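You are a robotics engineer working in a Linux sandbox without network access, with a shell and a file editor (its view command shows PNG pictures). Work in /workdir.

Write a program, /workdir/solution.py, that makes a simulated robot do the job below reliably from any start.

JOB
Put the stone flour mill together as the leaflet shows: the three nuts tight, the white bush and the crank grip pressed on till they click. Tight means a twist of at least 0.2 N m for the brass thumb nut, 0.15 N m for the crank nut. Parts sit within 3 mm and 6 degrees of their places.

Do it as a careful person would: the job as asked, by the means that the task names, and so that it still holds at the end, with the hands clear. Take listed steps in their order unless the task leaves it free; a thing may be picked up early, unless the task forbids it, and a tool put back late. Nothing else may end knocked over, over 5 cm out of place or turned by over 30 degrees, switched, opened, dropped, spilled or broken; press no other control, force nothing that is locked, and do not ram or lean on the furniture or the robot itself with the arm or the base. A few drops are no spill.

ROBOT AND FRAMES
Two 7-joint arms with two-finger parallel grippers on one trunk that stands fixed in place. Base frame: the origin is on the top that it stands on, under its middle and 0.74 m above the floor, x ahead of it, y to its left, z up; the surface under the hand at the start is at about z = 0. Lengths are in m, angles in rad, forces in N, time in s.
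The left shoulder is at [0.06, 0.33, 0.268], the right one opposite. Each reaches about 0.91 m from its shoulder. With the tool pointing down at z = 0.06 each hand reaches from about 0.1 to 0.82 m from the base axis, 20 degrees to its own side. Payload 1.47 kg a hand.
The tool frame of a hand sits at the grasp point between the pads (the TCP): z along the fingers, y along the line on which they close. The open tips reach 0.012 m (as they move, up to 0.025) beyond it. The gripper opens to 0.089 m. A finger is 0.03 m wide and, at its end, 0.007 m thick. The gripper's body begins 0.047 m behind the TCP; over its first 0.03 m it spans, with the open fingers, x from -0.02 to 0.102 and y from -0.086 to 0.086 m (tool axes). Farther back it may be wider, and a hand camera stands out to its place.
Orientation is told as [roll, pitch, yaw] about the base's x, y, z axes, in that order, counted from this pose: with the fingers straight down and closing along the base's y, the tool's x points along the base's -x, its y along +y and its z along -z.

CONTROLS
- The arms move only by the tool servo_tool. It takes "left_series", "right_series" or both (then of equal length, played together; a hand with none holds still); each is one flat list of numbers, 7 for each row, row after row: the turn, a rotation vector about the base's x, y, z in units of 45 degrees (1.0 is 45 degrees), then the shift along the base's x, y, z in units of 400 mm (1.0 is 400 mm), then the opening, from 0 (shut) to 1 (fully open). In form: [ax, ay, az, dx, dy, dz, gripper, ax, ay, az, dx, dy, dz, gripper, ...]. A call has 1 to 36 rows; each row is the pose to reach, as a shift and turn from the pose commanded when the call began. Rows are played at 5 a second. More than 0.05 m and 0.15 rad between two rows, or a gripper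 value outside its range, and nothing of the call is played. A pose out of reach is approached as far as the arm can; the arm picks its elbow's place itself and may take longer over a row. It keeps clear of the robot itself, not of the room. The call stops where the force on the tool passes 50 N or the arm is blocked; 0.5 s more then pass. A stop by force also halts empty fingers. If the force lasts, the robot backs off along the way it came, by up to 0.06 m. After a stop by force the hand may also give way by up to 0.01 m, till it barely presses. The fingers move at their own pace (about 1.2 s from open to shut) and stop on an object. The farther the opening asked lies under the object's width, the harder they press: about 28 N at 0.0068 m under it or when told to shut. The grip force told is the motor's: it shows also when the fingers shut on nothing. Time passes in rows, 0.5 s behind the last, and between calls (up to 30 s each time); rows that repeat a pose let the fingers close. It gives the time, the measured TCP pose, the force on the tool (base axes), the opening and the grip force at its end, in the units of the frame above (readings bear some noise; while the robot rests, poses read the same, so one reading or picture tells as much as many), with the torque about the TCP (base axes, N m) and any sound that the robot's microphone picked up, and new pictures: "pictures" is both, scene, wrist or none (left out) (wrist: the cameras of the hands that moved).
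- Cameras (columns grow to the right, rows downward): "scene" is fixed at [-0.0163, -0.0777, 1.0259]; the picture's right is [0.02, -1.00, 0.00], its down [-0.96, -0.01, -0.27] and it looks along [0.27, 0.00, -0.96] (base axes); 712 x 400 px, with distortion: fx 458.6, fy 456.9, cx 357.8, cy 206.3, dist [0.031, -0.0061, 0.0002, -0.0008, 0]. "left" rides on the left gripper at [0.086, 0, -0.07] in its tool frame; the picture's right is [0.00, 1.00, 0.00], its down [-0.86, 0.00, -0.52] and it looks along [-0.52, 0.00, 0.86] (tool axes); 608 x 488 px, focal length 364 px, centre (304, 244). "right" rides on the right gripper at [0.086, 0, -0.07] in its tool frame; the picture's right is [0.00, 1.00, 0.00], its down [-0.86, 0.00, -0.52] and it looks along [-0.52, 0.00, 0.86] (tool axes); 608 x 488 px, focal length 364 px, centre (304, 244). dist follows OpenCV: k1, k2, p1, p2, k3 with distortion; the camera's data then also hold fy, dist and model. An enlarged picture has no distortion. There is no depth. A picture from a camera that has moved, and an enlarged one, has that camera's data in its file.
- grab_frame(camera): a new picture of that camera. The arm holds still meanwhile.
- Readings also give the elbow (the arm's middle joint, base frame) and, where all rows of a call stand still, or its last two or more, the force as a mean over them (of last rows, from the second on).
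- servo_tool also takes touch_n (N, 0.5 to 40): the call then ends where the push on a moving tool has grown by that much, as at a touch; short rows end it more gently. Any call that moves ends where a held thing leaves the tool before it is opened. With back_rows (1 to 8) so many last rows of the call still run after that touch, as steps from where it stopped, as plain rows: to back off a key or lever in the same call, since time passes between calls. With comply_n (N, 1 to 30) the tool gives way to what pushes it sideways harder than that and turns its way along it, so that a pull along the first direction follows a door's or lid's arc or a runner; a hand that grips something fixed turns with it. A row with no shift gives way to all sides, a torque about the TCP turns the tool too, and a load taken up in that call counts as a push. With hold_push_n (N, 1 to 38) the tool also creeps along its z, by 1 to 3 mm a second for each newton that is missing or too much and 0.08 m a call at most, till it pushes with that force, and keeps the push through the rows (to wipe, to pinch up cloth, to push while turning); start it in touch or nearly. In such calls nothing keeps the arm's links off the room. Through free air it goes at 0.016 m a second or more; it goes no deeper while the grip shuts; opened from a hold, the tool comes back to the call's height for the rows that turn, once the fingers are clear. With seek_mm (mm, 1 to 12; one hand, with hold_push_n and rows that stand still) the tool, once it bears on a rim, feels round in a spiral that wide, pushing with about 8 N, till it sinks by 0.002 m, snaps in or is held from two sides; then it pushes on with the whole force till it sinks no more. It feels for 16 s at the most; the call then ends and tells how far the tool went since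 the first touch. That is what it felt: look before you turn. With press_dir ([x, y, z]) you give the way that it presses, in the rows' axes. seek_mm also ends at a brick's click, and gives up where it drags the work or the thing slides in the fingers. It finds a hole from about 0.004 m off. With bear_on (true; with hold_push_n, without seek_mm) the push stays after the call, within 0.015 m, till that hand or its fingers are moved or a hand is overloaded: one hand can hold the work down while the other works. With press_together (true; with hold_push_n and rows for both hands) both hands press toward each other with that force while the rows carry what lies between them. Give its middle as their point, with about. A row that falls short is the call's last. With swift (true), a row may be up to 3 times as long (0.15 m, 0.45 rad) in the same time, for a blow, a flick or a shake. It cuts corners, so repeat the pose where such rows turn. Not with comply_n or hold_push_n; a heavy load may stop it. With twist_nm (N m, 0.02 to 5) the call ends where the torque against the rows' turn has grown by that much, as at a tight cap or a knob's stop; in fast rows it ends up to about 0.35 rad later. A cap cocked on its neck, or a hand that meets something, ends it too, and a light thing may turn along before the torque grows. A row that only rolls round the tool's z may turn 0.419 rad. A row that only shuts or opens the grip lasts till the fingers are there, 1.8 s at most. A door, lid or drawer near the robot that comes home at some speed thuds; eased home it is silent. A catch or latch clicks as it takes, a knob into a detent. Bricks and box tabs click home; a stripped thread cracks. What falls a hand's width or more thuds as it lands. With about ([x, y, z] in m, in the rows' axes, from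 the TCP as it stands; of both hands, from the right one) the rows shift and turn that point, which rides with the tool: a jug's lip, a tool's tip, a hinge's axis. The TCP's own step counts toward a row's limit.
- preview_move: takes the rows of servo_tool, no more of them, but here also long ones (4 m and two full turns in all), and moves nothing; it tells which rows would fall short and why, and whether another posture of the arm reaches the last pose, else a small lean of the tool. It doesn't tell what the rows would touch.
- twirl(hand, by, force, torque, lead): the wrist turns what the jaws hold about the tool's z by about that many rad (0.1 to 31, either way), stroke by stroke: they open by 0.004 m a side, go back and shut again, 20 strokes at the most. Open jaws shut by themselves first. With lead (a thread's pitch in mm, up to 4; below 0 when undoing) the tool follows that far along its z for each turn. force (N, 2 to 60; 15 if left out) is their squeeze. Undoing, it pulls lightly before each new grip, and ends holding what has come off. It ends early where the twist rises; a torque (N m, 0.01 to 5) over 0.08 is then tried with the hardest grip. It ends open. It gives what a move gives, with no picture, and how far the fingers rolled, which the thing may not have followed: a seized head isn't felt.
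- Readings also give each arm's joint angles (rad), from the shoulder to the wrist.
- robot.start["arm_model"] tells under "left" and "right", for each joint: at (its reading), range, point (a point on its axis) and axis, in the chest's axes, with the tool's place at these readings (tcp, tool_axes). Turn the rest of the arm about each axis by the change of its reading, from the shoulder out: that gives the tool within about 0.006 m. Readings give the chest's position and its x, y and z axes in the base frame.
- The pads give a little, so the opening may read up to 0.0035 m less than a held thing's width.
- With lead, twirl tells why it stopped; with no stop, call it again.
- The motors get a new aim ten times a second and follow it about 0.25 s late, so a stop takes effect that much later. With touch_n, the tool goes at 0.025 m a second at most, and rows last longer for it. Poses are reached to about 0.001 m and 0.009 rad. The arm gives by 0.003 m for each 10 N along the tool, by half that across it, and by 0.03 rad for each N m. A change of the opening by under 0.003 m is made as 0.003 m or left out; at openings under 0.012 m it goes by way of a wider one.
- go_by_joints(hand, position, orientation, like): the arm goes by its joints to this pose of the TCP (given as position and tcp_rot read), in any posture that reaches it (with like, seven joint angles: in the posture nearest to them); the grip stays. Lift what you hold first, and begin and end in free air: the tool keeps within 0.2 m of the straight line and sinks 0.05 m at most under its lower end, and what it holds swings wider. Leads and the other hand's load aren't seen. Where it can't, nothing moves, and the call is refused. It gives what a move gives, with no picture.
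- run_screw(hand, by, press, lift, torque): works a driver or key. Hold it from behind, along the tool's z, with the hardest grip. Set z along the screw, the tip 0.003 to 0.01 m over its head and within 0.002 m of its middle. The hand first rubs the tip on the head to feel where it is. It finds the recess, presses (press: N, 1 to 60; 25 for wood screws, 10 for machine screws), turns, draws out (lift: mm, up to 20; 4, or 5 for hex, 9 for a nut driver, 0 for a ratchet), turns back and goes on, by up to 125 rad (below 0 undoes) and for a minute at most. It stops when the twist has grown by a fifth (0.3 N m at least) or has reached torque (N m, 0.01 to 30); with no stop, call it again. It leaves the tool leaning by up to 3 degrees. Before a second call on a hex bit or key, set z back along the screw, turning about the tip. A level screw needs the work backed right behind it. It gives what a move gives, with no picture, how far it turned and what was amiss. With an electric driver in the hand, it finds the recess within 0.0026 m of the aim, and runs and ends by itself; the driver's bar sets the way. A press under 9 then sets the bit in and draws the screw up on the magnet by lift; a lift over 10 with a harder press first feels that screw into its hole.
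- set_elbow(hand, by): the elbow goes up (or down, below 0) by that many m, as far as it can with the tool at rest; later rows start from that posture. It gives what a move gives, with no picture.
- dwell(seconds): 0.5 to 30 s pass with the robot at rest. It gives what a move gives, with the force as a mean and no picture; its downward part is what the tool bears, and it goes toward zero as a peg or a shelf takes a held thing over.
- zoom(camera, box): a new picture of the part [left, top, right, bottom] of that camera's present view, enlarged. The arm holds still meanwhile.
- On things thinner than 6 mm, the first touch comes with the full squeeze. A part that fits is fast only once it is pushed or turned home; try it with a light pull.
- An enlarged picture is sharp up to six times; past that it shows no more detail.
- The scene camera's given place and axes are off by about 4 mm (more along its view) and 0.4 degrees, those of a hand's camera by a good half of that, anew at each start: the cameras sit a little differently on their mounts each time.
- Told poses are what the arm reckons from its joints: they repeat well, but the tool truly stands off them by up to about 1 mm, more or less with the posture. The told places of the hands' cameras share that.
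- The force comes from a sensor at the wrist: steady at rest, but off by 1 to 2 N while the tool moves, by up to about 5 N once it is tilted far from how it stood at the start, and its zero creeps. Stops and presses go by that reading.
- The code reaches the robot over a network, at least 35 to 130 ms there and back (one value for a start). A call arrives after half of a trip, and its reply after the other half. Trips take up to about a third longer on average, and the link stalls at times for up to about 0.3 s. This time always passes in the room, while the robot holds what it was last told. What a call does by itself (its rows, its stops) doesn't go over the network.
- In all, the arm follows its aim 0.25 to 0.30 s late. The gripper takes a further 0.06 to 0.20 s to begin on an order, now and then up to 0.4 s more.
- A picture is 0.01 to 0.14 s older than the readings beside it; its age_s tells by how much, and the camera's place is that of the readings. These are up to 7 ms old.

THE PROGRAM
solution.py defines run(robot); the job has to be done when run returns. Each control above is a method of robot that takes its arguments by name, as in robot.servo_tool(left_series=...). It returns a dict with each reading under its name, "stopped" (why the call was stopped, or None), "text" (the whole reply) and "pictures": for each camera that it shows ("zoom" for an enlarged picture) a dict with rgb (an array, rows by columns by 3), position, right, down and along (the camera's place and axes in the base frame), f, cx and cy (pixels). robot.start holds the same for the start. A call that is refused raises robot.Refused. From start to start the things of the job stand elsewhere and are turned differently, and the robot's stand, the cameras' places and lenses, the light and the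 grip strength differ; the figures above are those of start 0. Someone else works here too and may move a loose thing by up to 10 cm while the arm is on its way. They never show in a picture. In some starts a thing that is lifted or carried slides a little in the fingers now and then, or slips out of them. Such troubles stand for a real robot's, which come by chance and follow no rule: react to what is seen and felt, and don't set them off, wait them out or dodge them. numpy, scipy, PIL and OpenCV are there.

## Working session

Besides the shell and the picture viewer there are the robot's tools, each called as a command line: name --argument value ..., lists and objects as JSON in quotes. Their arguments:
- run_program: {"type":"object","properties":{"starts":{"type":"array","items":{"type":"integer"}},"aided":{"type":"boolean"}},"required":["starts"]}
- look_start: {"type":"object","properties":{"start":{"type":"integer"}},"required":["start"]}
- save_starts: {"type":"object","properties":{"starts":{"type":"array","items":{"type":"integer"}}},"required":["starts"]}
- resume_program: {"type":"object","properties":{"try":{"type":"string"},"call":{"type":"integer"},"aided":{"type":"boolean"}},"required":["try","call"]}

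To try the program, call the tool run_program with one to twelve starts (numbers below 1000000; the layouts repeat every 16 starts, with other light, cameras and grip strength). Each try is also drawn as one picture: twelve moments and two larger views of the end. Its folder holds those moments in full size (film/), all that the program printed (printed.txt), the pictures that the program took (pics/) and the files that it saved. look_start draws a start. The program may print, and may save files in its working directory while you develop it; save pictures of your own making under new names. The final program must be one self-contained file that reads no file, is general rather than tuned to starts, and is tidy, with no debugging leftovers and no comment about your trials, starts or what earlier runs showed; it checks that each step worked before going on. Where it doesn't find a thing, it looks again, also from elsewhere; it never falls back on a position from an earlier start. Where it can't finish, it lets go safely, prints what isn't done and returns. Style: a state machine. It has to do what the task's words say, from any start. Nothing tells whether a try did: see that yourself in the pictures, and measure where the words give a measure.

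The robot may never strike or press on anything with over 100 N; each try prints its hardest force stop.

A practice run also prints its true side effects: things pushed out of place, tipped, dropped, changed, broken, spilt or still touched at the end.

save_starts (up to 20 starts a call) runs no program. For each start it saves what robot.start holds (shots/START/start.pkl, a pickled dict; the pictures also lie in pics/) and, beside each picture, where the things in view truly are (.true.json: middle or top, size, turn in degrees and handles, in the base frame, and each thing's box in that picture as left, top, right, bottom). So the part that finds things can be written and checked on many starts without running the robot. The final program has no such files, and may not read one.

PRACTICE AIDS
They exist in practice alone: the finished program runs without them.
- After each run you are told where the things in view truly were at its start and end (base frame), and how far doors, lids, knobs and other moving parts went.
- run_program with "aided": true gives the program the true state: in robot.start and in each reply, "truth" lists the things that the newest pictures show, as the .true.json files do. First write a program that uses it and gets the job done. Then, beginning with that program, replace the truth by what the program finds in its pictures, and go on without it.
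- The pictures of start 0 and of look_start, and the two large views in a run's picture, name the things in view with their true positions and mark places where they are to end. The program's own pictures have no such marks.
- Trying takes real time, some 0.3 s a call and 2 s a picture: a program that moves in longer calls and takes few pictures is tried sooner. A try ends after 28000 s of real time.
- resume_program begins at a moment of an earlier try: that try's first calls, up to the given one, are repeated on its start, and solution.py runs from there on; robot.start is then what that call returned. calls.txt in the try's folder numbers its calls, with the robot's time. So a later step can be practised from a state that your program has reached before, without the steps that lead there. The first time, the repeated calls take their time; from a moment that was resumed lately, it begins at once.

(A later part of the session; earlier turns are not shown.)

run_program --starts '[176,177,168,169,179,181,182,139,140,173,174,175]'

```text
start 176: the program ran to its end; ended at 1239 s after 662 calls; force stops 0; side effects: none; picture: runs/045_start176/film.png
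truly, at the start (base frame, m): mill base middle [0.313, 0.021, 0.06], turned 7.0 degrees; flour drawer middle [0.187, -0.285, 0.017], turned -141.0 degrees; cork pad middle [0.133, 0.039, 0.004], turned 16.0 degrees; stone spring middle [0.182, 0.167, 0.008], turned 134.0 degrees; runner stone middle [0.103, 0.164, 0.01], turned -118.0 degrees; stone casing middle [0.588, 0.067, 0.026], turned -161.0 degrees; mill pillar middle [0.32, -0.136, 0.027], turned 153.0 degrees; mill pillar middle [0.317, -0.077, 0.027], turned 51.0 degrees; mill bridge middle [0.481, 0.043, 0.004], turned 79.0 degrees; grain hopper middle [0.375, -0.322, 0.028], turned -171.0 degrees; hopper lid middle [0.319, -0.222, 0.007], turned 124.0 degrees; drive shaft middle [0.377, 0.125, 0.062], turned -120.0 degrees; mill crank middle [0.413, -0.182, 0.013], turned -87.0 degrees; crank washer middle [0.453, 0.235, 0.003], turned -80.0 degrees; brass thumb nut middle [0.206, -0.181, 0.009], turned -85.0 degrees; shaft bush middle [0.394, -0.09, 0.008], turned -124.0 degrees
truly, at the end (base frame, m): mill base middle [0.313, 0.021, 0.06], turned 7.0 degrees; flour drawer middle [0.316, 0.001, 0.026], turned 7.0 degrees; bed stone middle [0.313, 0.022, 0.067], turned -109.0 degrees; stone casing middle [0.312, 0.021, 0.073], turned -154.0 degrees; mill pillar middle [0.259, 0.015, 0.073], turned 175.0 degrees; mill pillar middle [0.366, 0.027, 0.073], turned 58.0 degrees; mill bridge middle [0.313, 0.021, 0.104], turned 7.0 degrees; grain hopper middle [0.313, 0.021, 0.13], turned -119.0 degrees; hopper lid middle [0.314, 0.021, 0.159], turned 163.0 degrees; mill crank middle [0.349, 0.025, 0.188], turned 7.0 degrees; crank washer middle [0.314, 0.021, 0.186], turned -57.0 degrees; brass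 thumb nut middle [0.259, 0.015, 0.116], turned 14.0 degrees; brass thumb nut middle [0.366, 0.027, 0.116], turned -73.0 degrees; shaft bush middle [0.314, 0.021, 0.166], turned -102.0 degrees; crank nut middle [0.314, 0.021, 0.197], turned 132.0 degrees; crank grip middle [0.386, 0.029, 0.202], turned 109.0 degrees
cork pad: in place
drawer: shut
spring: in place
bed stone: in place
runner stone: in place
pillar: in place
pillar: in place
casing: in place
bridge: in place
brass nut: in place
brass nut: tight
brass nut: in place
brass nut: tight
hopper: in place
shaft: in place
lid: in place
bush: in place
bush: clicked home
crank: in place
washer: in place
crank nut: in place
crank nut: tight
crank grip: in place
crank grip: clicked home

start 177: the program ran to its end; ended at 1383 s after 715 calls; force stops 0; side effects: none; picture: runs/045_start177/film.png
truly, at the start (base frame, m): mill base middle [0.359, 0.024, 0.06], turned -86.0 degrees; flour drawer middle [0.121, -0.011, 0.017], turned 88.0 degrees; cork pad middle [0.183, 0.135, 0.004], turned 169.0 degrees; bed stone middle [0.049, 0.16, 0.008], turned -69.0 degrees; stone spring middle [0.426, 0.338, 0.008], turned -161.0 degrees; runner stone middle [0.579, 0.12, 0.01], turned 179.0 degrees; stone casing middle [0.308, 0.233, 0.026], turned -158.0 degrees; mill pillar middle [0.279, -0.079, 0.027], turned 80.0 degrees; mill pillar middle [0.494, -0.041, 0.027], turned -86.0 degrees; mill bridge middle [0.264, 0.35, 0.004], turned -2.0 degrees; grain hopper middle [0.48, 0.156, 0.028], turned 150.0 degrees; hopper lid middle [0.425, -0.242, 0.007], turned -95.0 degrees; drive shaft middle [0.453, 0.065, 0.062], turned -77.0 degrees; mill crank middle [0.302, -0.166, 0.013], turned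 43.0 degrees; crank washer middle [0.443, 0.423, 0.003], turned -1.0 degrees; brass thumb nut middle [0.262, 0.044, 0.009], turned 31.0 degrees
truly, at the end (base frame, m): mill base middle [0.359, 0.024, 0.06], turned -86.0 degrees; flour drawer middle [0.339, 0.023, 0.026], turned -86.0 degrees; stone spring middle [0.359, 0.025, 0.067], turned 152.0 degrees; stone casing middle [0.359, 0.024, 0.073], turned 176.0 degrees; mill pillar middle [0.363, -0.029, 0.073], turned 115.0 degrees; mill pillar middle [0.355, 0.078, 0.073], turned 8.0 degrees; mill bridge middle [0.359, 0.024, 0.104], turned 94.0 degrees; grain hopper middle [0.359, 0.024, 0.13], turned 154.0 degrees; hopper lid middle [0.359, 0.024, 0.159], turned -59.0 degrees; mill crank middle [0.362, -0.012, 0.188], turned -85.0 degrees; crank washer middle [0.359, 0.024, 0.186], turned -177.0 degrees; brass thumb nut middle [0.363, -0.03, 0.116], turned 11.0 degrees; brass thumb nut middle [0.355, 0.078, 0.116], turned 17.0 degrees; shaft bush middle [0.359, 0.024, 0.166], turned -99.0 degrees; crank nut middle [0.359, 0.023, 0.197], turned 63.0 degrees; crank grip middle [0.365, -0.049, 0.202], turned -67.0 degrees
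cork pad: in place
drawer: shut
spring: in place
bed stone: in place
runner stone: in place
pillar: in place
pillar: in place
casing: in place
bridge: in place
brass nut: in place
brass nut: tight
brass nut: in place
brass nut: tight
hopper: in place
shaft: it stuck 12 mm from its seat
shaft: it stuck 17 mm from its seat
shaft: in place
lid: in place
bush: in place
bush: clicked home
crank: in place
washer: in place
crank nut: in place
crank nut: tight
crank grip: in place
crank grip: clicked home

start 168: the program ran to its end; ended at 1515 s after 825 calls; force stops 0; side effects: none; picture: runs/045_start168/film.png
truly, at the start (base frame, m): mill base middle [0.366, 0.172, 0.06], turned -89.0 degrees; flour drawer middle [0.145, -0.161, 0.017], turned -114.0 degrees; cork pad middle [0.249, 0.068, 0.004], turned -82.0 degrees; runner stone middle [0.258, 0.166, 0.01], turned 95.0 degrees; mill pillar middle [0.413, 0.031, 0.027], turned 16.0 degrees; mill pillar middle [0.47, -0.032, 0.027], turned 89.0 degrees; mill bridge middle [0.328, 0.408, 0.004], turned 160.0 degrees; grain hopper middle [0.117, -0.002, 0.028], turned 116.0 degrees; hopper lid middle [0.482, 0.131, 0.007], turned 83.0 degrees; drive shaft middle [0.5, 0.225, 0.062], turned -105.0 degrees; mill crank middle [0.298, -0.056, 0.013], turned 161.0 degrees; crank washer middle [0.441, 0.462, 0.003], turned -50.0 degrees; brass thumb nut middle [0.335, 0.004, 0.009], turned 142.0 degrees; brass thumb nut middle [0.432, -0.186, 0.009], turned -122.0 degrees; shaft bush middle [0.416, -0.035, 0.008], turned -51.0 degrees; crank nut middle [0.446, 0.416, 0.009], turned 99.0 degrees
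truly, at the end (base frame, m): mill base middle [0.366, 0.172, 0.06], turned -89.0 degrees; flour drawer middle [0.346, 0.172, 0.026], turned -89.0 degrees; stone casing middle [0.366, 0.173, 0.073], turned -122.0 degrees; mill pillar middle [0.367, 0.119, 0.073], turned 32.0 degrees; mill pillar middle [0.364, 0.227, 0.073], turned 65.0 degrees; mill bridge middle [0.366, 0.173, 0.104], turned 92.0 degrees; grain hopper middle [0.366, 0.172, 0.13], turned 159.0 degrees; hopper lid middle [0.366, 0.172, 0.159], turned 84.0 degrees; mill crank middle [0.366, 0.136, 0.188], turned -89.0 degrees; crank washer middle [0.366, 0.171, 0.186], turned -32.0 degrees; brass thumb nut middle [0.367, 0.118, 0.116], turned 132.0 degrees; shaft bush middle [0.366, 0.172, 0.166], turned -33.0 degrees; crank nut middle [0.366, 0.171, 0.197], turned 82.0 degrees; crank grip middle [0.367, 0.099, 0.202], turned -63.0 degrees; docker frame middle [0.333, 0.737, 0.088], turned -90.0 degrees; axle nut middle [0.236, 0.725, 0.009], turned -90.0 degrees
cork pad: in place
drawer: shut
spring: the spring is not where it was
spring: in place
bed stone: in place
runner stone: in place
pillar: in place
pillar: in place
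casing: in place
bridge: in place
brass nut: in place
brass nut: tight
brass nut: in place
brass nut: tight
hopper: in place
shaft: in place
lid: in place
bush: in place
bush: clicked home
crank: in place
washer: in place
crank nut: in place
crank nut: tight
crank grip: it stuck 13 mm from its seat
crank grip: it stuck 14 mm from its seat
crank grip: it stuck 15 mm from its seat
crank grip: it stuck 15 mm from its seat
crank grip: it stuck 15 mm from its seat
crank grip: it stuck 13 mm from its seat
crank grip: in place
crank grip: clicked home

start 169: the program ran to its end; ended at 1691 s after 941 calls; force stops 0; side effects: none; picture: runs/045_start169/film.png
truly, at the start (base frame, m): mill base middle [0.284, 0.123, 0.06], turned -85.0 degrees; flour drawer middle [0.15, -0.087, 0.017], turned 150.0 degrees; cork pad middle [0.271, -0.038, 0.004], turned -85.0 degrees; bed stone middle [0.373, 0.294, 0.008], turned -40.0 degrees; stone spring middle [0.194, 0.134, 0.008], turned 142.0 degrees; runner stone middle [0.483, 0.313, 0.01], turned -174.0 degrees; stone casing middle [0.247, 0.359, 0.026], turned 128.0 degrees; mill pillar middle [0.518, -0.094, 0.027], turned 150.0 degrees; mill pillar middle [0.089, 0.087, 0.027], turned 124.0 degrees; mill bridge middle [0.612, 0.294, 0.004], turned 146.0 degrees; grain hopper middle [0.388, 0.153, 0.028], turned -163.0 degrees; hopper lid middle [0.47, 0.033, 0.007], turned 13.0 degrees; drive shaft middle [0.499, 0.138, 0.062], turned -56.0 degrees; mill crank middle [0.453, -0.069, 0.013], turned 107.0 degrees; crank washer middle [0.132, 0.175, 0.003], turned -59.0 degrees; brass thumb nut middle [0.34, -0.153, 0.009], turned 130.0 degrees
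truly, at the end (base frame, m): mill base middle [0.284, 0.123, 0.06], turned -85.0 degrees; flour drawer middle [0.264, 0.122, 0.026], turned -85.0 degrees; stone casing middle [0.284, 0.123, 0.073], turned 142.0 degrees; mill pillar middle [0.279, 0.176, 0.073], turned -175.0 degrees; mill pillar middle [0.289, 0.069, 0.073], turned 114.0 degrees; mill bridge middle [0.284, 0.122, 0.104], turned 95.0 degrees; grain hopper middle [0.284, 0.123, 0.13], turned 172.0 degrees; hopper lid middle [0.284, 0.122, 0.159], turned 48.0 degrees; mill crank middle [0.287, 0.086, 0.188], turned -85.0 degrees; crank washer middle [0.284, 0.122, 0.186], turned 178.0 degrees; brass thumb nut middle [0.289, 0.069, 0.116], turned 126.0 degrees; brass thumb nut middle [0.279, 0.177, 0.116], turned 72.0 degrees; shaft bush middle [0.284, 0.122, 0.166], turned 109.0 degrees; crank nut middle [0.284, 0.121, 0.197], turned -167.0 degrees; crank grip middle [0.291, 0.049, 0.202], turned 65.0 degrees; docker frame middle [0.333, 0.737, 0.088], turned -90.0 degrees
cork pad: in place
drawer: shut
spring: the spring is not where it was
spring: in place
bed stone: in place
runner stone: in place
pillar: in place
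pillar: in place
casing: could not bring it over the mill and measure both: the right hand did not get there
casing: the casing is not where it was
casing: in place
bridge: could not pick it up: it did not come along
bridge: the bridge is not where it was
bridge: in place
brass nut: in place
brass nut: tight
brass nut: in place
brass nut: tight
hopper: in place
shaft: in place
lid: in place
bush: could not pick it up: it did not come along
bush: the bush is not where it was
bush: in place
bush: clicked home
crank: in place
washer: could not pick it up: it did not come along
washer: the washer is not where it was
washer: could not pick it up: the jaws closed to 0 mm
washer: the washer is not where it was
washer: in place
crank nut: in place
crank nut: tight
crank grip: in place
crank grip: clicked home

start 179: the program ran to its end; ended at 1288 s after 666 calls; force stops 0; side effects: none; picture: runs/045_start179/film.png
truly, at the start (base frame, m): mill base middle [0.353, -0.084, 0.06], turned 114.0 degrees; flour drawer middle [0.298, -0.255, 0.017], turned 88.0 degrees; bed stone middle [0.163, 0.0, 0.008], turned 26.0 degrees; stone spring middle [0.426, 0.22, 0.008], turned 138.0 degrees; runner stone middle [0.493, 0.283, 0.01], turned -140.0 degrees; stone casing middle [0.416, 0.081, 0.026], turned -83.0 degrees; mill pillar middle [0.429, -0.282, 0.027], turned 139.0 degrees; mill pillar middle [0.387, -0.283, 0.027], turned 53.0 degrees; mill bridge middle [0.546, 0.113, 0.004], turned 44.0 degrees; grain hopper middle [0.115, -0.082, 0.028], turned -1.0 degrees; hopper lid middle [0.188, -0.405, 0.007], turned 26.0 degrees; drive shaft middle [0.477, -0.044, 0.062], turned -64.0 degrees; mill crank middle [0.429, -0.221, 0.013],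 turned 151.0 degrees; crank washer middle [0.204, 0.141, 0.003], turned -126.0 degrees; brass thumb nut middle [0.214, -0.157, 0.009], turned 72.0 degrees; brass thumb nut middle [0.193, -0.084, 0.009], turned -1.0 degrees
truly, at the end (base frame, m): mill base middle [0.299, -0.032, 0.06], turned 120.0 degrees; cork pad middle [0.3, -0.032, 0.055], turned 59.0 degrees; stone casing middle [0.3, -0.032, 0.073], turned -68.0 degrees; grain hopper middle [0.3, -0.032, 0.13], turned 14.0 degrees; hopper lid middle [0.299, -0.032, 0.159], turned 101.0 degrees; mill crank middle [0.281, -0.001, 0.188], turned 120.0 degrees; crank washer middle [0.299, -0.032, 0.186], turned -157.0 degrees; shaft bush middle [0.299, -0.032, 0.166], turned -8.0 degrees; crank nut middle [0.299, -0.031, 0.197], turned -95.0 degrees; crank grip middle [0.263, 0.031, 0.202], turned -44.0 degrees; corner post middle [0.237, -0.66, 0.073], turned -90.0 degrees; warmer pane middle [0.255, -0.77, 0.054], turned -90.0 degrees; heat dial middle [0.137, -0.71, 0.008], turned -65.0 degrees; corner post middle [0.287, -0.66, 0.073], turned -90.0 degrees; warmer pane middle [0.3, -0.77, 0.054], turned -90.0 degrees; corner post middle [0.337, -0.66, 0.073], turned -90.0 degrees
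cork pad: in place
drawer: shut
spring: in place
bed stone: in place
runner stone: in place
pillar: in place
pillar: in place
casing: in place
bridge: in place
brass nut: in place
brass nut: tight
brass nut: in place
brass nut: tight
hopper: in place
shaft: in place
lid: in place
bush: in place
bush: clicked home
crank: in place
washer: in place
crank nut: in place
crank nut: tight
crank grip: in place
crank grip: clicked home

start 181: the program ran to its end; ended at 1497 s after 772 calls; force stops 0; side effects: none; picture: runs/045_start181/film.png
truly, at the start (base frame, m): mill base middle [0.221, 0.074, 0.06], turned -171.0 degrees; flour drawer middle [0.287, -0.107, 0.017], turned 2.0 degrees; cork pad middle [0.424, -0.14, 0.004], turned 174.0 degrees; bed stone middle [0.354, 0.379, 0.008], turned 152.0 degrees; stone spring middle [0.071, 0.22, 0.008], turned 124.0 degrees; runner stone middle [0.195, 0.328, 0.01], turned -25.0 degrees; stone casing middle [0.52, 0.075, 0.026], turned -96.0 degrees; mill pillar middle [0.359, -0.095, 0.027], turned 112.0 degrees; mill pillar middle [0.107, 0.006, 0.027], turned -91.0 degrees; mill bridge middle [0.425, 0.103, 0.004], turned 100.0 degrees; grain hopper middle [0.3, -0.335, 0.028], turned 52.0 degrees; hopper lid middle [0.124, -0.219, 0.007], turned -172.0 degrees; drive shaft middle [0.416, -0.008, 0.062], turned -87.0 degrees; mill crank middle [0.341, -0.217, 0.013], turned -9.0 degrees; crank washer middle [0.325, 0.278, 0.003], turned 33.0 degrees; brass thumb nut middle [0.192, -0.224, 0.009], turned 18.0 degrees
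truly, at the end (base frame, m): mill base middle [0.249, 0.074, 0.06], turned -173.0 degrees; flour drawer middle [0.246, 0.094, 0.026], turned -173.0 degrees; runner stone middle [0.249, 0.074, 0.085], turned 121.0 degrees; stone casing middle [0.249, 0.074, 0.073], turned -74.0 degrees; mill pillar middle [0.195, 0.068, 0.073], turned -85.0 degrees; mill bridge middle [0.249, 0.074, 0.104], turned 7.0 degrees; grain hopper middle [0.249, 0.074, 0.13], turned 118.0 degrees; hopper lid middle [0.249, 0.074, 0.159], turned -155.0 degrees; drive shaft middle [0.248, 0.074, 0.141], turned 119.0 degrees; mill crank middle [0.213, 0.07, 0.189], turned -173.0 degrees; crank washer middle [0.248, 0.074, 0.186], turned -95.0 degrees; brass thumb nut middle [0.195, 0.068, 0.116], turned 15.0 degrees; brass thumb nut middle [0.302, 0.08, 0.116], turned 41.0 degrees; shaft bush middle [0.249, 0.074, 0.166], turned 155.0 degrees; crank nut middle [0.248, 0.074, 0.197], turned 116.0 degrees; crank grip middle [0.176, 0.066, 0.202], turned 142.0 degrees
cork pad: in place
drawer: shut
spring: in place
bed stone: in place
runner stone: in place
pillar: in place
pillar: in place
casing: in place
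bridge: in place
brass nut: in place
brass nut: tight
brass nut: in place
brass nut: tight
hopper: in place
shaft: in place
lid: could not put it on a free spot of the table: the right hand did not get there
lid: the lid is not where it was
lid: in place
bush: in place
bush: clicked home
crank: in place
washer: in place
crank nut: in place
crank nut: tight
crank grip: it stuck 13 mm from its seat
crank grip: it stuck 13 mm from its seat
crank grip: it stuck 13 mm from its seat
crank grip: in place
crank grip: clicked home

start 182: the program ran to its end; ended at 1270 s after 690 calls; force stops 0; side effects: none; picture: runs/045_start182/film.png
truly, at the start (base frame, m): mill base middle [0.58, -0.131, 0.06], turned 9.0 degrees; flour drawer middle [0.273, -0.432, 0.017], turned -20.0 degrees; cork pad middle [0.386, 0.087, 0.004], turned 108.0 degrees; bed stone middle [0.297, 0.131, 0.008], turned 11.0 degrees; stone spring middle [0.538, 0.025, 0.008], turned -172.0 degrees; runner stone middle [0.161, -0.041, 0.01], turned -32.0 degrees; stone casing middle [0.299, -0.161, 0.026], turned -31.0 degrees; mill pillar middle [0.234, -0.653, 0.027], turned 158.0 degrees; mill pillar middle [0.236, -0.567, 0.027], turned 80.0 degrees; mill bridge middle [0.203, -0.225, 0.004], turned 82.0 degrees; grain hopper middle [0.419, -0.565, 0.028], turned -5.0 degrees; hopper lid middle [0.073, -0.534, 0.007], turned 65.0 degrees; drive shaft middle [0.473, -0.232, 0.062], turned -78.0 degrees; mill crank middle [0.477, -0.429, 0.013], turned -98.0 degrees; crank washer middle [0.511, 0.129, 0.003], turned 140.0 degrees; brass thumb nut middle [0.156, -0.43, 0.009], turned 168.0 degrees
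truly, at the end (base frame, m): mill base middle [0.568, -0.105, 0.06], turned 9.0 degrees; flour drawer middle [0.571, -0.124, 0.026], turned 9.0 degrees; stone casing middle [0.568, -0.105, 0.073], turned -21.0 degrees; mill pillar middle [0.514, -0.113, 0.073], turned -148.0 degrees; mill pillar middle [0.621, -0.096, 0.073], turned 155.0 degrees; mill bridge middle [0.568, -0.105, 0.104], turned 9.0 degrees; grain hopper middle [0.568, -0.104, 0.13], turned 50.0 degrees; hopper lid middle [0.569, -0.104, 0.159], turned -134.0 degrees; mill crank middle [0.604, -0.099, 0.188], turned 9.0 degrees; crank washer middle [0.569, -0.104, 0.186], turned 148.0 degrees; brass thumb nut middle [0.514, -0.113, 0.116], turned -179.0 degrees; brass thumb nut middle [0.621, -0.096, 0.116], turned 29.0 degrees; shaft bush middle [0.569, -0.104, 0.166], turned -75.0 degrees; crank nut middle [0.57, -0.104, 0.197], turned -105.0 degrees; crank grip middle [0.641, -0.093, 0.202], turned -41.0 degrees; corner post middle [0.237, -0.86, 0.073], turned -90.0 degrees
cork pad: in place
drawer: shut
spring: in place
bed stone: in place
runner stone: in place
pillar: in place
pillar: in place
casing: in place
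bridge: in place
brass nut: in place
brass nut: tight
brass nut: in place
brass nut: tight
hopper: in place
shaft: in place
lid: in place
bush: in place
bush: clicked home
crank: in place
washer: in place
crank nut: in place
crank nut: tight
crank grip: it stuck 13 mm from its seat
crank grip: it stuck 14 mm from its seat
crank grip: in place
crank grip: clicked home

start 139: the program ran to its end; ended at 824 s after 482 calls; force stops 0; side effects: none; picture: runs/045_start139/film.png
truly, at the start (base frame, m): mill base middle [0.084, -0.158, 0.06], turned -153.0 degrees; flour drawer middle [0.242, -0.098, 0.017], turned -81.0 degrees; cork pad middle [0.382, -0.035, 0.004], turned -75.0 degrees; bed stone middle [0.615, 0.354, 0.008], turned 162.0 degrees; stone spring middle [0.315, 0.414, 0.008], turned 125.0 degrees; runner stone middle [0.165, 0.257, 0.01], turned -152.0 degrees; stone casing middle [0.296, 0.195, 0.026], turned 91.0 degrees; mill pillar middle [0.473, -0.046, 0.027], turned 66.0 degrees; mill bridge middle [0.467, 0.262, 0.004], turned -86.0 degrees; grain hopper middle [0.259, 0.106, 0.028], turned 78.0 degrees; hopper lid middle [0.304, -0.231, 0.007], turned -179.0 degrees; drive shaft middle [0.471, 0.017, 0.062], turned -123.0 degrees; mill crank middle [0.462, -0.135, 0.013], turned -45.0 degrees; crank washer middle [0.451, 0.108, 0.003], turned 37.0 degrees; brass thumb nut middle [0.387, -0.262, 0.009], turned -69.0 degrees; brass thumb nut middle [0.184, -0.014, 0.009], turned -47.0 degrees
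truly, at the end (base frame, m): mill base middle [0.218, -0.11, 0.06], turned -157.0 degrees; flour drawer middle [0.21, -0.091, 0.026], turned -157.0 degrees; stone casing middle [0.218, -0.11, 0.073], turned 82.0 degrees; mill pillar middle [0.268, -0.089, 0.074], turned 13.0 degrees; mill pillar middle [0.168, -0.131, 0.074], turned 158.0 degrees; mill bridge middle [0.227, -0.021, 0.034], turned -132.0 degrees; grain hopper middle [0.259, 0.106, 0.028], turned 78.0 degrees; hopper lid middle [0.304, -0.231, 0.007], turned -179.0 degrees; drive shaft middle [0.471, 0.017, 0.062], turned -123.0 degrees; crank washer middle [0.451, 0.108, 0.003], turned 37.0 degrees; brass thumb nut middle [0.328, -0.025, 0.009], turned -107.0 degrees; crank nut middle [0.26, 0.044, 0.009], turned -164.0 degrees; crank grip middle [0.25, 0.321, 0.012], turned -179.0 degrees; warmer pane middle [0.255, -0.67, 0.054], turned -90.0 degrees; heat dial middle [0.137, -0.61, 0.008], turned -65.0 degrees; warmer pane middle [0.3, -0.67, 0.054], turned -90.0 degrees
cork pad: in place
drawer: shut
spring: in place
bed stone: in place
runner stone: in place
pillar: in place
pillar: in place
casing: could not pick it up: it did not come along
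casing: the casing is not where it was
casing: in place
bridge: could not bring it over the mill and measure both: the left hand did not get there
bridge: the bridge is not where it was
bridge: could not bring it over the mill and measure both: the left hand did not get there
bridge: the bridge is not where it was
bridge: not found: bridge
bridge: not found: bridge
bridge: not found: bridge
not done: the bridge is not fitted
not done: the brass nut is not fitted
not done: the brass nut is not fitted
not done: the hopper is not fitted
not done: the shaft is not fitted
not done: the lid is not fitted
not done: the bush is not fitted
not done: the crank is not fitted
not done: the washer is not fitted
not done: the crank nut is not fitted
not done: the crank grip is not fitted

start 140: the program ran to its end; ended at 1316 s after 692 calls; force stops 0; side effects: none; picture: runs/045_start140/film.png
truly, at the start (base frame, m): mill base middle [0.324, -0.069, 0.06], turned -97.0 degrees; flour drawer middle [0.291, -0.469, 0.017], turned 58.0 degrees; cork pad middle [0.179, 0.013, 0.004], turned 72.0 degrees; bed stone middle [0.359, 0.292, 0.008], turned -123.0 degrees; stone spring middle [0.508, 0.127, 0.008], turned 38.0 degrees; runner stone middle [0.67, 0.087, 0.01], turned -133.0 degrees; stone casing middle [0.498, 0.304, 0.026], turned -87.0 degrees; mill pillar middle [0.159, -0.144, 0.027], turned -12.0 degrees; mill pillar middle [0.245, -0.195, 0.027], turned -156.0 degrees; mill bridge middle [0.551, 0.034, 0.004], turned 97.0 degrees; grain hopper middle [0.456, -0.123, 0.028], turned 179.0 degrees; hopper lid middle [0.433, -0.417, 0.007], turned 157.0 degrees; drive shaft middle [0.469, -0.012, 0.062], turned -83.0 degrees; mill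 crank middle [0.414, -0.254, 0.013], turned -78.0 degrees; crank washer middle [0.307, 0.107, 0.003], turned -93.0 degrees; brass thumb nut middle [0.14, -0.095, 0.009], turned 145.0 degrees
truly, at the end (base frame, m): mill base middle [0.324, -0.069, 0.06], turned -97.0 degrees; flour drawer middle [0.304, -0.067, 0.026], turned -97.0 degrees; stone casing middle [0.325, -0.069, 0.073], turned -169.0 degrees; mill pillar middle [0.318, -0.123, 0.073], turned -163.0 degrees; mill bridge middle [0.324, -0.07, 0.104], turned -97.0 degrees; grain hopper middle [0.325, -0.07, 0.13], turned 173.0 degrees; hopper lid middle [0.325, -0.07, 0.159], turned -147.0 degrees; mill crank middle [0.32, -0.106, 0.188], turned -98.0 degrees; crank washer middle [0.325, -0.071, 0.186], turned -116.0 degrees; brass thumb nut middle [0.318, -0.123, 0.116], turned -146.0 degrees; shaft bush middle [0.325, -0.07, 0.166], turned 151.0 degrees; crank nut middle [0.324, -0.071, 0.197], turned -62.0 degrees; crank grip middle [0.315, -0.143, 0.202], turned 160.0 degrees; corner post middle [0.237, -0.66, 0.073], turned -90.0 degrees; warmer pane middle [0.255, -0.77, 0.054], turned -90.0 degrees; heat dial middle [0.137, -0.71, 0.008], turned -65.0 degrees
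cork pad: in place
drawer: shut
spring: in place
bed stone: could not pick it up: it did not come along
bed stone: the bed stone is not where it was
bed stone: in place
runner stone: in place
pillar: in place
pillar: in place
casing: in place
bridge: in place
brass nut: in place
brass nut: tight
brass nut: in place
brass nut: tight
hopper: in place
shaft: in place
lid: in place
bush: in place
bush: clicked home
crank: in place
washer: in place
crank nut: in place
crank nut: tight
crank grip: it stuck 13 mm from its seat
crank grip: it stuck 13 mm from its seat
crank grip: in place
crank grip: clicked home

start 173: the program ran to its end; ended at 1365 s after 709 calls; force stops 0; side effects: none; picture: runs/045_start173/film.png
truly, at the start (base frame, m): mill base middle [0.297, 0.095, 0.06], turned -88.0 degrees; flour drawer middle [0.097, -0.114, 0.017], turned -5.0 degrees; cork pad middle [0.143, 0.247, 0.004], turned -101.0 degrees; bed stone middle [0.27, 0.33, 0.008], turned -149.0 degrees; runner stone middle [0.263, 0.433, 0.01], turned -168.0 degrees; stone casing middle [0.36, 0.241, 0.026], turned -47.0 degrees; mill pillar middle [0.131, -0.012, 0.027], turned -167.0 degrees; mill pillar middle [0.33, -0.136, 0.027], turned -87.0 degrees; mill bridge middle [0.524, 0.182, 0.004], turned -109.0 degrees; grain hopper middle [0.325, -0.05, 0.028], turned 31.0 degrees; hopper lid middle [0.192, 0.081, 0.007], turned -37.0 degrees; drive shaft middle [0.422, 0.153, 0.062], turned -81.0 degrees; mill crank middle [0.359, -0.23, 0.013], turned 104.0 degrees; crank washer middle [0.477, 0.291, 0.003], turned -90.0 degrees; brass thumb nut middle [0.413, -0.064, 0.009], turned 98.0 degrees; brass thumb nut middle [0.116, 0.044, 0.009], turned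 18.0 degrees
truly, at the end (base frame, m): mill base middle [0.297, 0.095, 0.06], turned -88.0 degrees; flour drawer middle [0.277, 0.094, 0.026], turned -88.0 degrees; cork pad middle [0.297, 0.096, 0.055], turned 36.0 degrees; bed stone middle [0.297, 0.094, 0.067], turned -167.0 degrees; stone spring middle [0.297, 0.095, 0.067], turned 51.0 degrees; runner stone middle [0.298, 0.095, 0.085], turned -96.0 degrees; stone casing middle [0.297, 0.095, 0.073], turned -75.0 degrees; mill pillar middle [0.3, 0.042, 0.073], turned 121.0 degrees; mill pillar middle [0.295, 0.149, 0.073], turned -69.0 degrees; mill bridge middle [0.298, 0.095, 0.104], turned 92.0 degrees; grain hopper middle [0.297, 0.095, 0.13], turned 49.0 degrees; hopper lid middle [0.297, 0.095, 0.159], turned -35.0 degrees; drive shaft middle [0.297, 0.095, 0.141], turned 85.0 degrees; mill crank middle [0.298, 0.059, 0.188], turned -88.0 degrees; crank washer middle [0.297, 0.095, 0.186], turned 46.0 degrees; brass thumb nut middle [0.3, 0.041, 0.116], turned 46.0 degrees
cork pad: in place
drawer: could not pick it up: the jaws closed to 0 mm
drawer: the brass nut is not where it was
drawer: shut
spring: in place
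bed stone: in place
runner stone: in place
pillar: in place
pillar: in place
casing: in place
bridge: in place
brass nut: in place
brass nut: tight
brass nut: in place
brass nut: tight
hopper: in place
shaft: in place
lid: in place
bush: in place
bush: clicked home
crank: in place
washer: in place
crank nut: in place
crank nut: tight
crank grip: in place
crank grip: clicked home

start 174: the program ran to its end; ended at 1271 s after 674 calls; force stops 0; side effects: none; picture: runs/045_start174/film.png
truly, at the start (base frame, m): mill base middle [0.35, -0.088, 0.06], turned -96.0 degrees; flour drawer middle [0.406, -0.312, 0.017], turned 83.0 degrees; cork pad middle [0.312, 0.153, 0.004], turned -38.0 degrees; stone spring middle [0.416, 0.108, 0.008], turned 147.0 degrees; runner stone middle [0.348, 0.262, 0.01], turned -165.0 degrees; stone casing middle [0.46, 0.299, 0.026], turned -32.0 degrees; mill pillar middle [0.17, -0.031, 0.027], turned 77.0 degrees; mill pillar middle [0.369, -0.229, 0.027], turned 133.0 degrees; mill bridge middle [0.575, 0.064, 0.004], turned -159.0 degrees; grain hopper middle [0.209, -0.106, 0.028], turned 28.0 degrees; hopper lid middle [0.337, -0.462, 0.007], turned 39.0 degrees; drive shaft middle [0.457, -0.01, 0.062], turned -106.0 degrees; mill crank middle [0.156, -0.398, 0.013], turned -105.0 degrees; crank washer middle [0.377, 0.088, 0.003], turned 59.0 degrees; brass thumb nut middle [0.302, -0.374, 0.009], turned 86.0 degrees; shaft bush middle [0.447, -0.117, 0.008], turned -33.0 degrees
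truly, at the end (base frame, m): mill base middle [0.35, -0.088, 0.06], turned -96.0 degrees; flour drawer middle [0.33, -0.086, 0.026], turned -96.0 degrees; stone casing middle [0.35, -0.088, 0.073], turned -83.0 degrees; mill pillar middle [0.345, -0.142, 0.073], turned 157.0 degrees; mill bridge middle [0.349, -0.088, 0.104], turned 84.0 degrees; grain hopper middle [0.35, -0.088, 0.13], turned 98.0 degrees; hopper lid middle [0.35, -0.089, 0.159], turned 109.0 degrees; mill crank middle [0.346, -0.124, 0.188], turned -96.0 degrees; crank washer middle [0.35, -0.089, 0.186], turned -23.0 degrees; brass thumb nut middle [0.344, -0.142, 0.116], turned 100.0 degrees; shaft bush middle [0.35, -0.089, 0.166], turned -7.0 degrees; crank nut middle [0.35, -0.09, 0.197], turned -50.0 degrees; crank grip middle [0.342, -0.161, 0.202], turned -19.0 degrees; corner post middle [0.237, -0.66, 0.073], turned -90.0 degrees; warmer pane middle [0.255, -0.77, 0.054], turned -90.0 degrees; heat dial middle [0.137, -0.71, 0.008], turned -65.0 degrees
cork pad: in place
drawer: shut
spring: in place
bed stone: in place
runner stone: in place
pillar: in place
pillar: in place
casing: in place
bridge: in place
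brass nut: in place
brass nut: tight
brass nut: in place
brass nut: tight
hopper: in place
shaft: in place
lid: in place
bush: in place
bush: clicked home
crank: in place
washer: in place
crank nut: in place
crank nut: tight
crank grip: in place
crank grip: clicked home

start 175: the program ran to its end; ended at 1580 s after 847 calls; force stops 0; side effects: none; picture: runs/045_start175/film.png
truly, at the start (base frame, m): mill base middle [0.197, -0.001, 0.06], turned 178.0 degrees; flour drawer middle [0.4, -0.277, 0.017], turned -79.0 degrees; cork pad middle [0.415, 0.288, 0.004], turned 142.0 degrees; bed stone middle [0.325, 0.262, 0.008], turned -49.0 degrees; stone spring middle [0.215, 0.281, 0.008], turned 70.0 degrees; runner stone middle [0.33, 0.389, 0.01], turned -117.0 degrees; stone casing middle [0.212, 0.135, 0.026], turned 19.0 degrees; mill pillar middle [0.268, -0.095, 0.027], turned -137.0 degrees; mill pillar middle [0.295, -0.327, 0.027], turned -63.0 degrees; mill bridge middle [0.607, 0.215, 0.004], turned 8.0 degrees; grain hopper middle [0.338, -0.133, 0.028], turned 119.0 degrees; drive shaft middle [0.404, -0.045, 0.062], turned -84.0 degrees; mill crank middle [0.423, 0.093, 0.013], turned 139.0 degrees; crank washer middle [0.294, 0.099, 0.003], turned -86.0 degrees; brass thumb nut middle [0.479, -0.101, 0.009], turned -168.0 degrees; brass thumb nut middle [0.321, -0.001, 0.009], turned -56.0 degrees
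truly, at the end (base frame, m): mill base middle [0.197, -0.001, 0.06], turned 178.0 degrees; flour drawer middle [0.198, 0.019, 0.026], turned 178.0 degrees; mill pillar middle [0.143, 0.001, 0.073], turned -142.0 degrees; mill bridge middle [0.198, -0.001, 0.104], turned -2.0 degrees; hopper lid middle [0.197, -0.001, 0.159], turned 123.0 degrees; mill crank middle [0.161, 0.0, 0.188], turned 178.0 degrees; crank washer middle [0.197, -0.001, 0.186], turned -16.0 degrees; brass thumb nut middle [0.251, -0.003, 0.116], turned 165.0 degrees; brass thumb nut middle [0.143, 0.001, 0.116], turned 99.0 degrees; shaft bush middle [0.197, -0.001, 0.166], turned 123.0 degrees; crank nut middle [0.196, -0.001, 0.197], turned -153.0 degrees; crank grip middle [0.124, 0.001, 0.202], turned 18.0 degrees; warmer pane middle [0.255, -0.67, 0.054], turned -90.0 degrees; heat dial middle [0.137, -0.61, 0.008], turned -65.0 degrees; warmer pane middle [0.3, -0.67, 0.054], turned -90.0 degrees; corner post middle [0.237, -0.56, 0.073], turned -90.0 degrees
cork pad: in place
drawer: shut
spring: in place
bed stone: in place
runner stone: in place
pillar: in place
pillar: in place
casing: in place
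bridge: in place
brass nut: could not pick it up: it did not come along
brass nut: the brass nut is not where it was
brass nut: in place
brass nut: tight
brass nut: in place
brass nut: tight
hopper: in place
shaft: in place
lid: in place
bush: in place
bush: clicked home
crank: in place
washer: in place
crank nut: in place
crank nut: tight
crank grip: could not put it on a free spot of the table: the right hand did not get there
crank grip: the crank grip is not where it was
crank grip: it stuck 14 mm from its seat
crank grip: it stuck 14 mm from its seat
crank grip: it stuck 14 mm from its seat
crank grip: it stuck 17 mm from its seat
crank grip: in place
crank grip: clicked home
```

View /workdir/runs/045_start139/film.png

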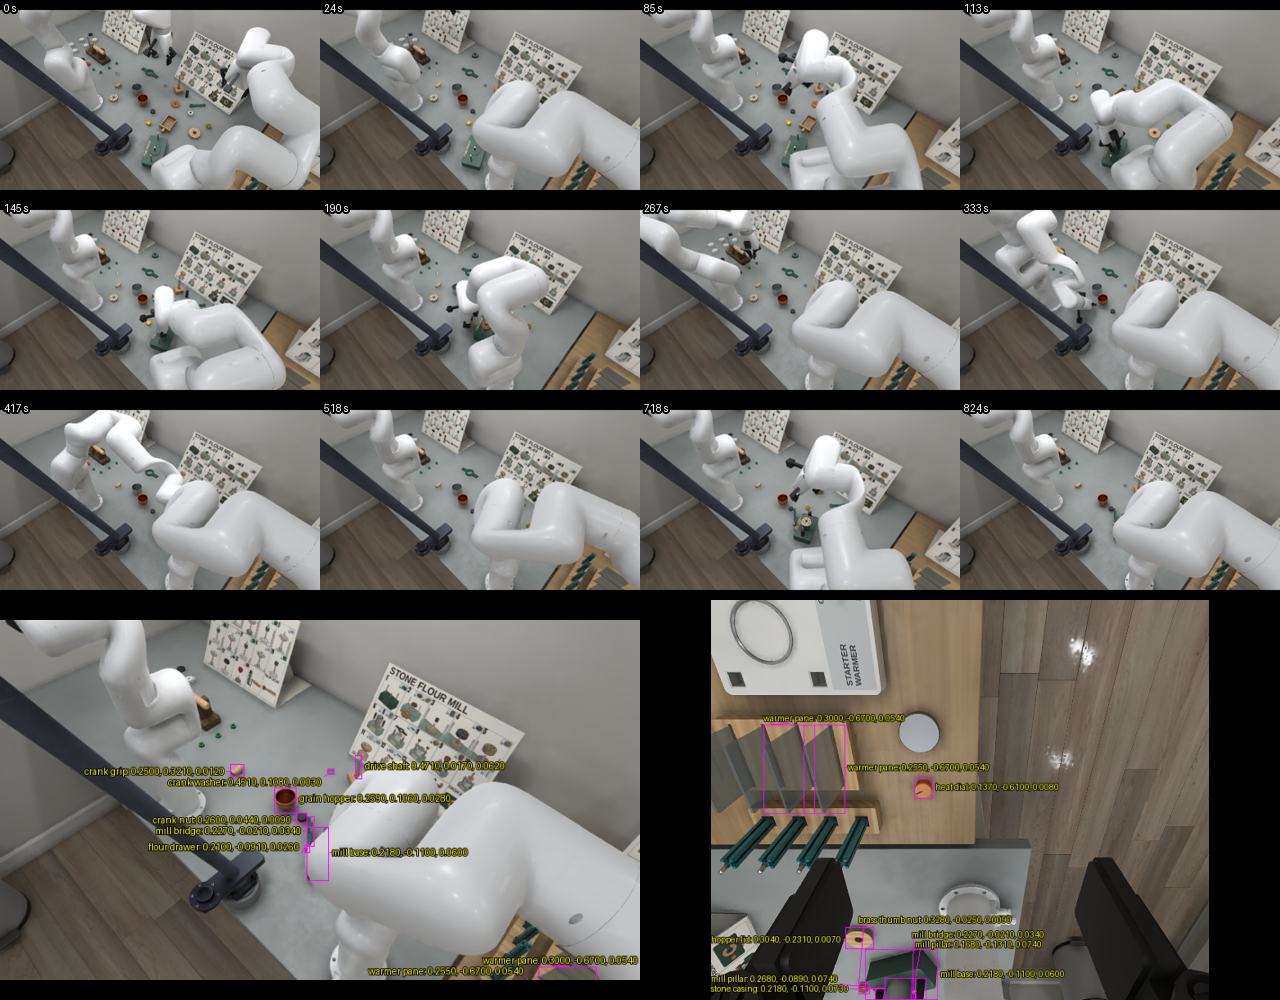

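```bash
cd /workdir/work; cp ../solution.py old/solution_045.py; for r in 044_start166 044_start164 042_start152 042_start153; do echo == $r; n=$(grep -n "errand crank grip.*SEAT" ../runs/$r/log.txt | head -1 | cut -d: -f1); tail -n +$n ../runs/$r/log.txt | sed -n '/^ALIGN/,/^CHECK/p' | egrep -v "^(ALIGN|INSERT)" | head -34 | cut -c1-150; done
```

```text
== 044_start166
    fit 241 crank grip   d [ 0.07 -0.03 -0.06] turn [ 0.1 -0.2  0. ] share 0.73 n 366
    fit 242 base         d [0.68 0.21 0.  ] turn [-0.  -0.  -0.1] share 0.77 n 215
    fit 243 base         d [0.68 0.21 0.  ] turn [-0.  -0.  -0.1] share 0.77 n 215
    fit 244 crank        d [ 0.52 -0.59 -0.07] turn [-0.   0.1  0.1] share 0.66 n 241
    fit 245 crank        d [ 0.47 -0.12 -0.  ] turn [ 0. -0.  0.] share 0.99 n 191
    fit 246 crank        d [ 0.02 -0.75 -0.  ] turn [ 0. -0.  0.] share 0.98 n 191
    -- [ 0.39 -0.16 12.6 ] F [-1.8  1.5  0.4] stopped in row 14  
    -- [ 0.01 -0.47 12.7 ] F [-1.5  2.  -0.2] stopped in row 5 ( 
    fit 247 crank grip   d [ 0.16 -0.03 -0.13] turn [ 0.2 -0.1  0. ] share 0.73 n 367
crank grip: it stuck 13 mm from its seat
    at [-33.35 -63.95 216.2 ] seat [ 72.    0.  183.5] F [-1.6  1.9  0. ]
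    fit 248 crank grip   d [-0.01 -0.03  0.01] turn [ 0.1 -0.   0. ] share 0.71 n 367
    fit 249 base         d [-0.01 -0.1  -0.  ] turn [-0. -0. -0.] share 0.77 n 216
    fit 250 base         d [-0.01 -0.1  -0.  ] turn [-0. -0. -0.] share 0.77 n 216
    fit 251 crank        d [ 0.6  -0.54 -0.05] turn [ 0.1  0.1 -0.1] share 0.65 n 234
    fit 252 crank        d [ 0.66 -0.25 -0.  ] turn [ 0. -0.  0.] share 0.99 n 191
    fit 253 crank        d [ 0.53 -0.87 -0.  ] turn [ 0. -0.  0.] share 0.97 n 191
    -- [ 0.11  0.04 12.8 ] F [-2.1  1.8  0.8] stopped in row 15  
    -- [-0.16  0.01 -0.3 ] F [-2.1  2.1  0.2] None 
    fit 254 crank grip   d [ 0.18 -0.04 -0.13] turn [ 0.2 -0.1  0. ] share 0.72 n 367
    at [-33.52 -64.49 185.7 ] seat [ 72.    0.  183.5] F [-2.1  2.1  0.2]
CHECK  [call 749 t 1375 real 3289]
== 044_start164
    fit 240 crank grip   d [ 0.1   0.04 -0.32] turn [ 0.2  0.  -0. ] share 0.45 n 363
    fit 241 crank grip   d [-0.47 -0.   -0.11] turn [ 0.2 -0.1  0. ] share 0.47 n 361
    fit 242 base         d [ 0.57 -0.16 -0.  ] turn [0.  0.  0.1] share 0.91 n 322
    fit 243 base         d [ 0.57 -0.16 -0.  ] turn [0.  0.  0.1] share 0.91 n 322
    fit 244 crank        d [-1.66  1.23 -0.04] turn [-0.1  0.1  0.7] share 0.80 n 237
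    fit 245 crank        d [ 0.34 -0.01  0.  ] turn [-0. -0.  0.] share 0.99 n 191
    fit 246 crank        d [-0.07  0.15  0.  ] turn [-0.  0.  0.] share 0.95 n 191
    -- [ 0.26  0.48 14.4 ] F [ 0.  -1.1  0.3] stopped in row 12  
    -- [ 0.39 -0.19  5.5 ] F [-0.2 -1.   0.8] stopped in row 10  
    -- [ 0.41 -0.1   5.6 ] F [-0.2 -1.1  0.8] stopped in row 4 ( 
    fit 247 crank grip   d [ 0.24  0.   -0.44] turn [ 0.2 -0.1  0. ] share 0.43 n 361
    fit 248 crank grip   d [-0.4  -0.01 -0.09] turn [ 0.2  0.2 -0. ] share 0.45 n 363
crank grip: it stuck 6 mm from its seat
    at [-73.21  -1.05 217.3 ] seat [ 72.    0.  183.5] F [-0.3 -1.   0. ]
    fit 249 crank grip   d [ 0.1   0.05 -0.36] turn [ 0.2 -0.2  0. ] share 0.44 n 363
    fit 250 crank grip   d [-0.42  0.01 -0.17] turn [ 0.2 -0.   0. ] share 0.45 n 362
    fit 251 base         d [-0.    0.29 -0.  ] turn [ 0.  0. -0.] share 0.94 n 319
    fit 252 base         d [-0.    0.29 -0.  ] turn [ 0.  0. -0.] share 0.94 n 319
    fit 253 crank        d [-1.08  0.32  0.  ] turn [-0.1 -0.  -1.3] share 0.82 n 244
    fit 254 crank        d [-0.03  0.21  0.  ] turn [-0. -0.  0.] share 0.99 n 191
    fit 255 crank        d [-0.4  -0.22  0.  ] turn [-0.  0.  0.] share 0.96 n 191
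    -- [-0.3  0.3  5.1] F [-0.2 -0.7  0.7] stopped in row 18  
    -- [ 0.32 -0.05  5.1 ] F [-0.2 -0.8  0.6] stopped in row 4 ( 
    fit 256 crank grip   d [ 0.14  0.   -0.36] turn [ 0.2  0.  -0. ] share 0.44 n 361
    fit 257 crank grip   d [-0.37 -0.01 -0.13] turn [ 0.3  0.2 -0. ] share 0.44 n 362
crank grip: it stuck 6 mm from its seat
    at [-73.94  -0.31 217.6 ] seat [ 72.    0.  183.5] F [-0.1 -0.8  0.1]
    fit 258 crank grip   d [ 0.22  0.   -0.43] turn [ 0.2 -0.1 -0. ] share 0.46 n 361
    fit 259 crank grip   d [-0.36 -0.01 -0.17] turn [ 0.2  0.1 -0. ] share 0.46 n 362
    fit 260 base         d [ 0.01  0.12 -0.  ] turn [ 0.  0. -0.] share 0.92 n 321
    fit 261 base         d [ 0.01  0.12 -0.  ] turn [ 0.  0. -0.] share 0.92 n 321
    fit 262 crank        d [-0.84  0.56 -0.08] turn [-0.1  0.1  0.2] share 0.80 n 246
    fit 263 crank        d [0.36 0.11 0.  ] turn [-0. -0.  0.] share 0.95 n 191
    fit 264 crank        d [-0.1  -0.45  0.  ] turn [-0.  0.  0.] share 0.96 n 191
== 042_start152
    fit 243 crank grip   d [-0.13 -0.04  0.09] turn [ 0.1 -0.2  0. ] share 0.65 n 366
    fit 244 base         d [-0.12  0.    0.  ] turn [-0.  -0.   0.2] share 0.91 n 266
    fit 245 base         d [-0.12  0.    0.  ] turn [-0.  -0.   0.2] share 0.91 n 266
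    fit 246 crank        d [ 0.05 -0.3  -0.01] turn [-0.1  0.  -0.1] share 0.65 n 237
    fit 247 crank        d [-0.58  0.21 -0.  ] turn [-0. -0.  0.] share 0.87 n 191
    fit 248 crank        d [-0.   -0.36  0.  ] turn [-0. -0.  0.] share 0.92 n 191
    -- [ 0.74  0.4  12.5 ] F [ 0.  -0.5 -0.2] stopped in row 15  
    -- [-0.12  0.12 12.2 ] F [ 0.  -0.4 -0.3] stopped in row 4 ( 
    fit 249 crank grip   d [-0.12 -0.05  0.06] turn [ 0.2 -0.3  0. ] share 0.64 n 366
crank grip: it stuck 13 mm from its seat
    at [-42.51 -59.61 217.1 ] seat [ 72.    0.  183.5] F [ 0.  -0.6 -0.3]
    fit 250 crank grip   d [-0.24 -0.06  0.11] turn [ 0.2 -0.6  0. ] share 0.65 n 366
    fit 251 base         d [0.15 0.41 0.  ] turn [-0. -0.  0.] share 0.86 n 277
    fit 252 base         d [0.15 0.41 0.  ] turn [-0. -0.  0.] share 0.86 n 277
    fit 253 crank        d [ 0.09 -0.4  -0.02] turn [-0.  0.  0.] share 0.67 n 240
    fit 254 crank        d [-0.59  0.58 -0.  ] turn [-0. -0.  0.] share 0.88 n 191
    fit 255 crank        d [ 0.12 -0.37  0.  ] turn [-0. -0.  0.] share 0.92 n 190
    -- [ 0.19 -0.35 -0.2 ] F [-0.1 -0.5 -0.3] None 
    at [-42.15 -60.2  185.8 ] seat [ 72.    0.  183.5] F [-0.1 -0.5 -0.3]
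CHECK  [call 704 t 1296 real 3287]
== 042_start153
    fit 215 crank grip   d [ 0.09  0.01 -0.09] turn [ 0.  -0.4  0. ] share 0.74 n 369
    fit 216 base         d [-0.12  0.43  0.  ] turn [-0. -0.  0.] share 0.83 n 198
    fit 217 base         d [-0.12  0.43  0.  ] turn [-0. -0.  0.] share 0.83 n 198
    fit 218 crank        d [ 0.19  0.13 -0.03] turn [-0.   0.   1.3] share 0.89 n 239
    fit 219 crank        d [ 0.44  0.74 -0.  ] turn [ 0. -0.  0.] share 0.92 n 190
    fit 220 crank        d [-0.09  0.04 -0.  ] turn [-0. -0.  0.] share 0.95 n 191
    -- [ 0.28  0.09 12.8 ] F [0.4 0.3 1.4] stopped in row 13  
    -- [ 0.06 -0.04 12.8 ] F [0.5 0.1 1.2] stopped in row 3 ( 
    fit 221 crank grip   d [ 0.15  0.   -0.14] turn [ 0.  -0.4  0. ] share 0.74 n 368
crank grip: it stuck 13 mm from its seat
    at [-36.57 -63.12 217.  ] seat [ 72.    0.  183.5] F [0.5 0.1 1.2]
    fit 222 crank grip   d [ 0.13  0.01 -0.14] turn [ 0.  -0.5  0. ] share 0.74 n 368
    fit 223 base         d [-0.17 -0.45 -0.  ] turn [ 0. -0.  0.] share 0.85 n 200
    fit 224 base         d [-0.17 -0.45 -0.  ] turn [ 0. -0.  0.] share 0.85 n 200
    fit 225 crank        d [ 0.19 -1.21 -0.05] turn [-0.1  0.1 -0. ] share 0.87 n 238
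    fit 226 crank        d [ 0.23  0.1  -0.  ] turn [ 0. -0.  0.] share 0.95 n 191
    fit 227 crank        d [-0.2   0.23  0.  ] turn [-0. -0.  0.] share 0.98 n 191
    -- [-0.   -0.03 12.5 ] F [0.6 0.1 1.5] stopped in row 13  
    -- [ 0.09 -0.21 12.5 ] F [0.3 0.2 1.3] stopped in row 4 ( 
    fit 228 crank grip   d [ 0.01  0.   -0.13] turn [ 0.  -1.1  0. ] share 0.73 n 368
crank grip: it stuck 13 mm from its seat
    at [-37.05 -63.37 216.8 ] seat [ 72.    0.  183.5] F [ 0.2 -0.2  1.1]
    fit 229 crank grip   d [ 0.01  0.01 -0.15] turn [ 0.  -1.1 -0. ] share 0.71 n 368
    fit 230 base         d [ 0.31 -0.37  0.  ] turn [-0. -0. -0.] share 0.84 n 198
    fit 231 base         d [ 0.31 -0.37  0.  ] turn [-0. -0. -0.] share 0.84 n 198
    fit 232 crank        d [ 0.62 -1.21 -0.02] turn [-0.   0.   0.1] share 0.87 n 236
    fit 233 crank        d [ 0.38  0.18 -0.  ] turn [ 0. -0.  0.] share 0.90 n 191
    fit 234 crank        d [0.04 0.52 0.  ] turn [-0. -0.  0.] share 0.96 n 191
    -- [-0.25 -0.34 12.6 ] F [0.4 0.1 1.7] stopped in row 14  
    -- [ 0.14 -0.11 12.5 ] F [0.5 0.  1.3] stopped in row 4 ( 
    fit 235 crank grip   d [ 0.01  0.01 -0.2 ] turn [ 0.  -1.5  0. ] share 0.72 n 367
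crank grip: it stuck 13 mm from its seat
    at [-36.86 -63.9  217.2 ] seat [ 72.    0.  183.5] F [0.6 0.3 1.3]
RECOVER  [call 646 t 1240 real 3296]
```

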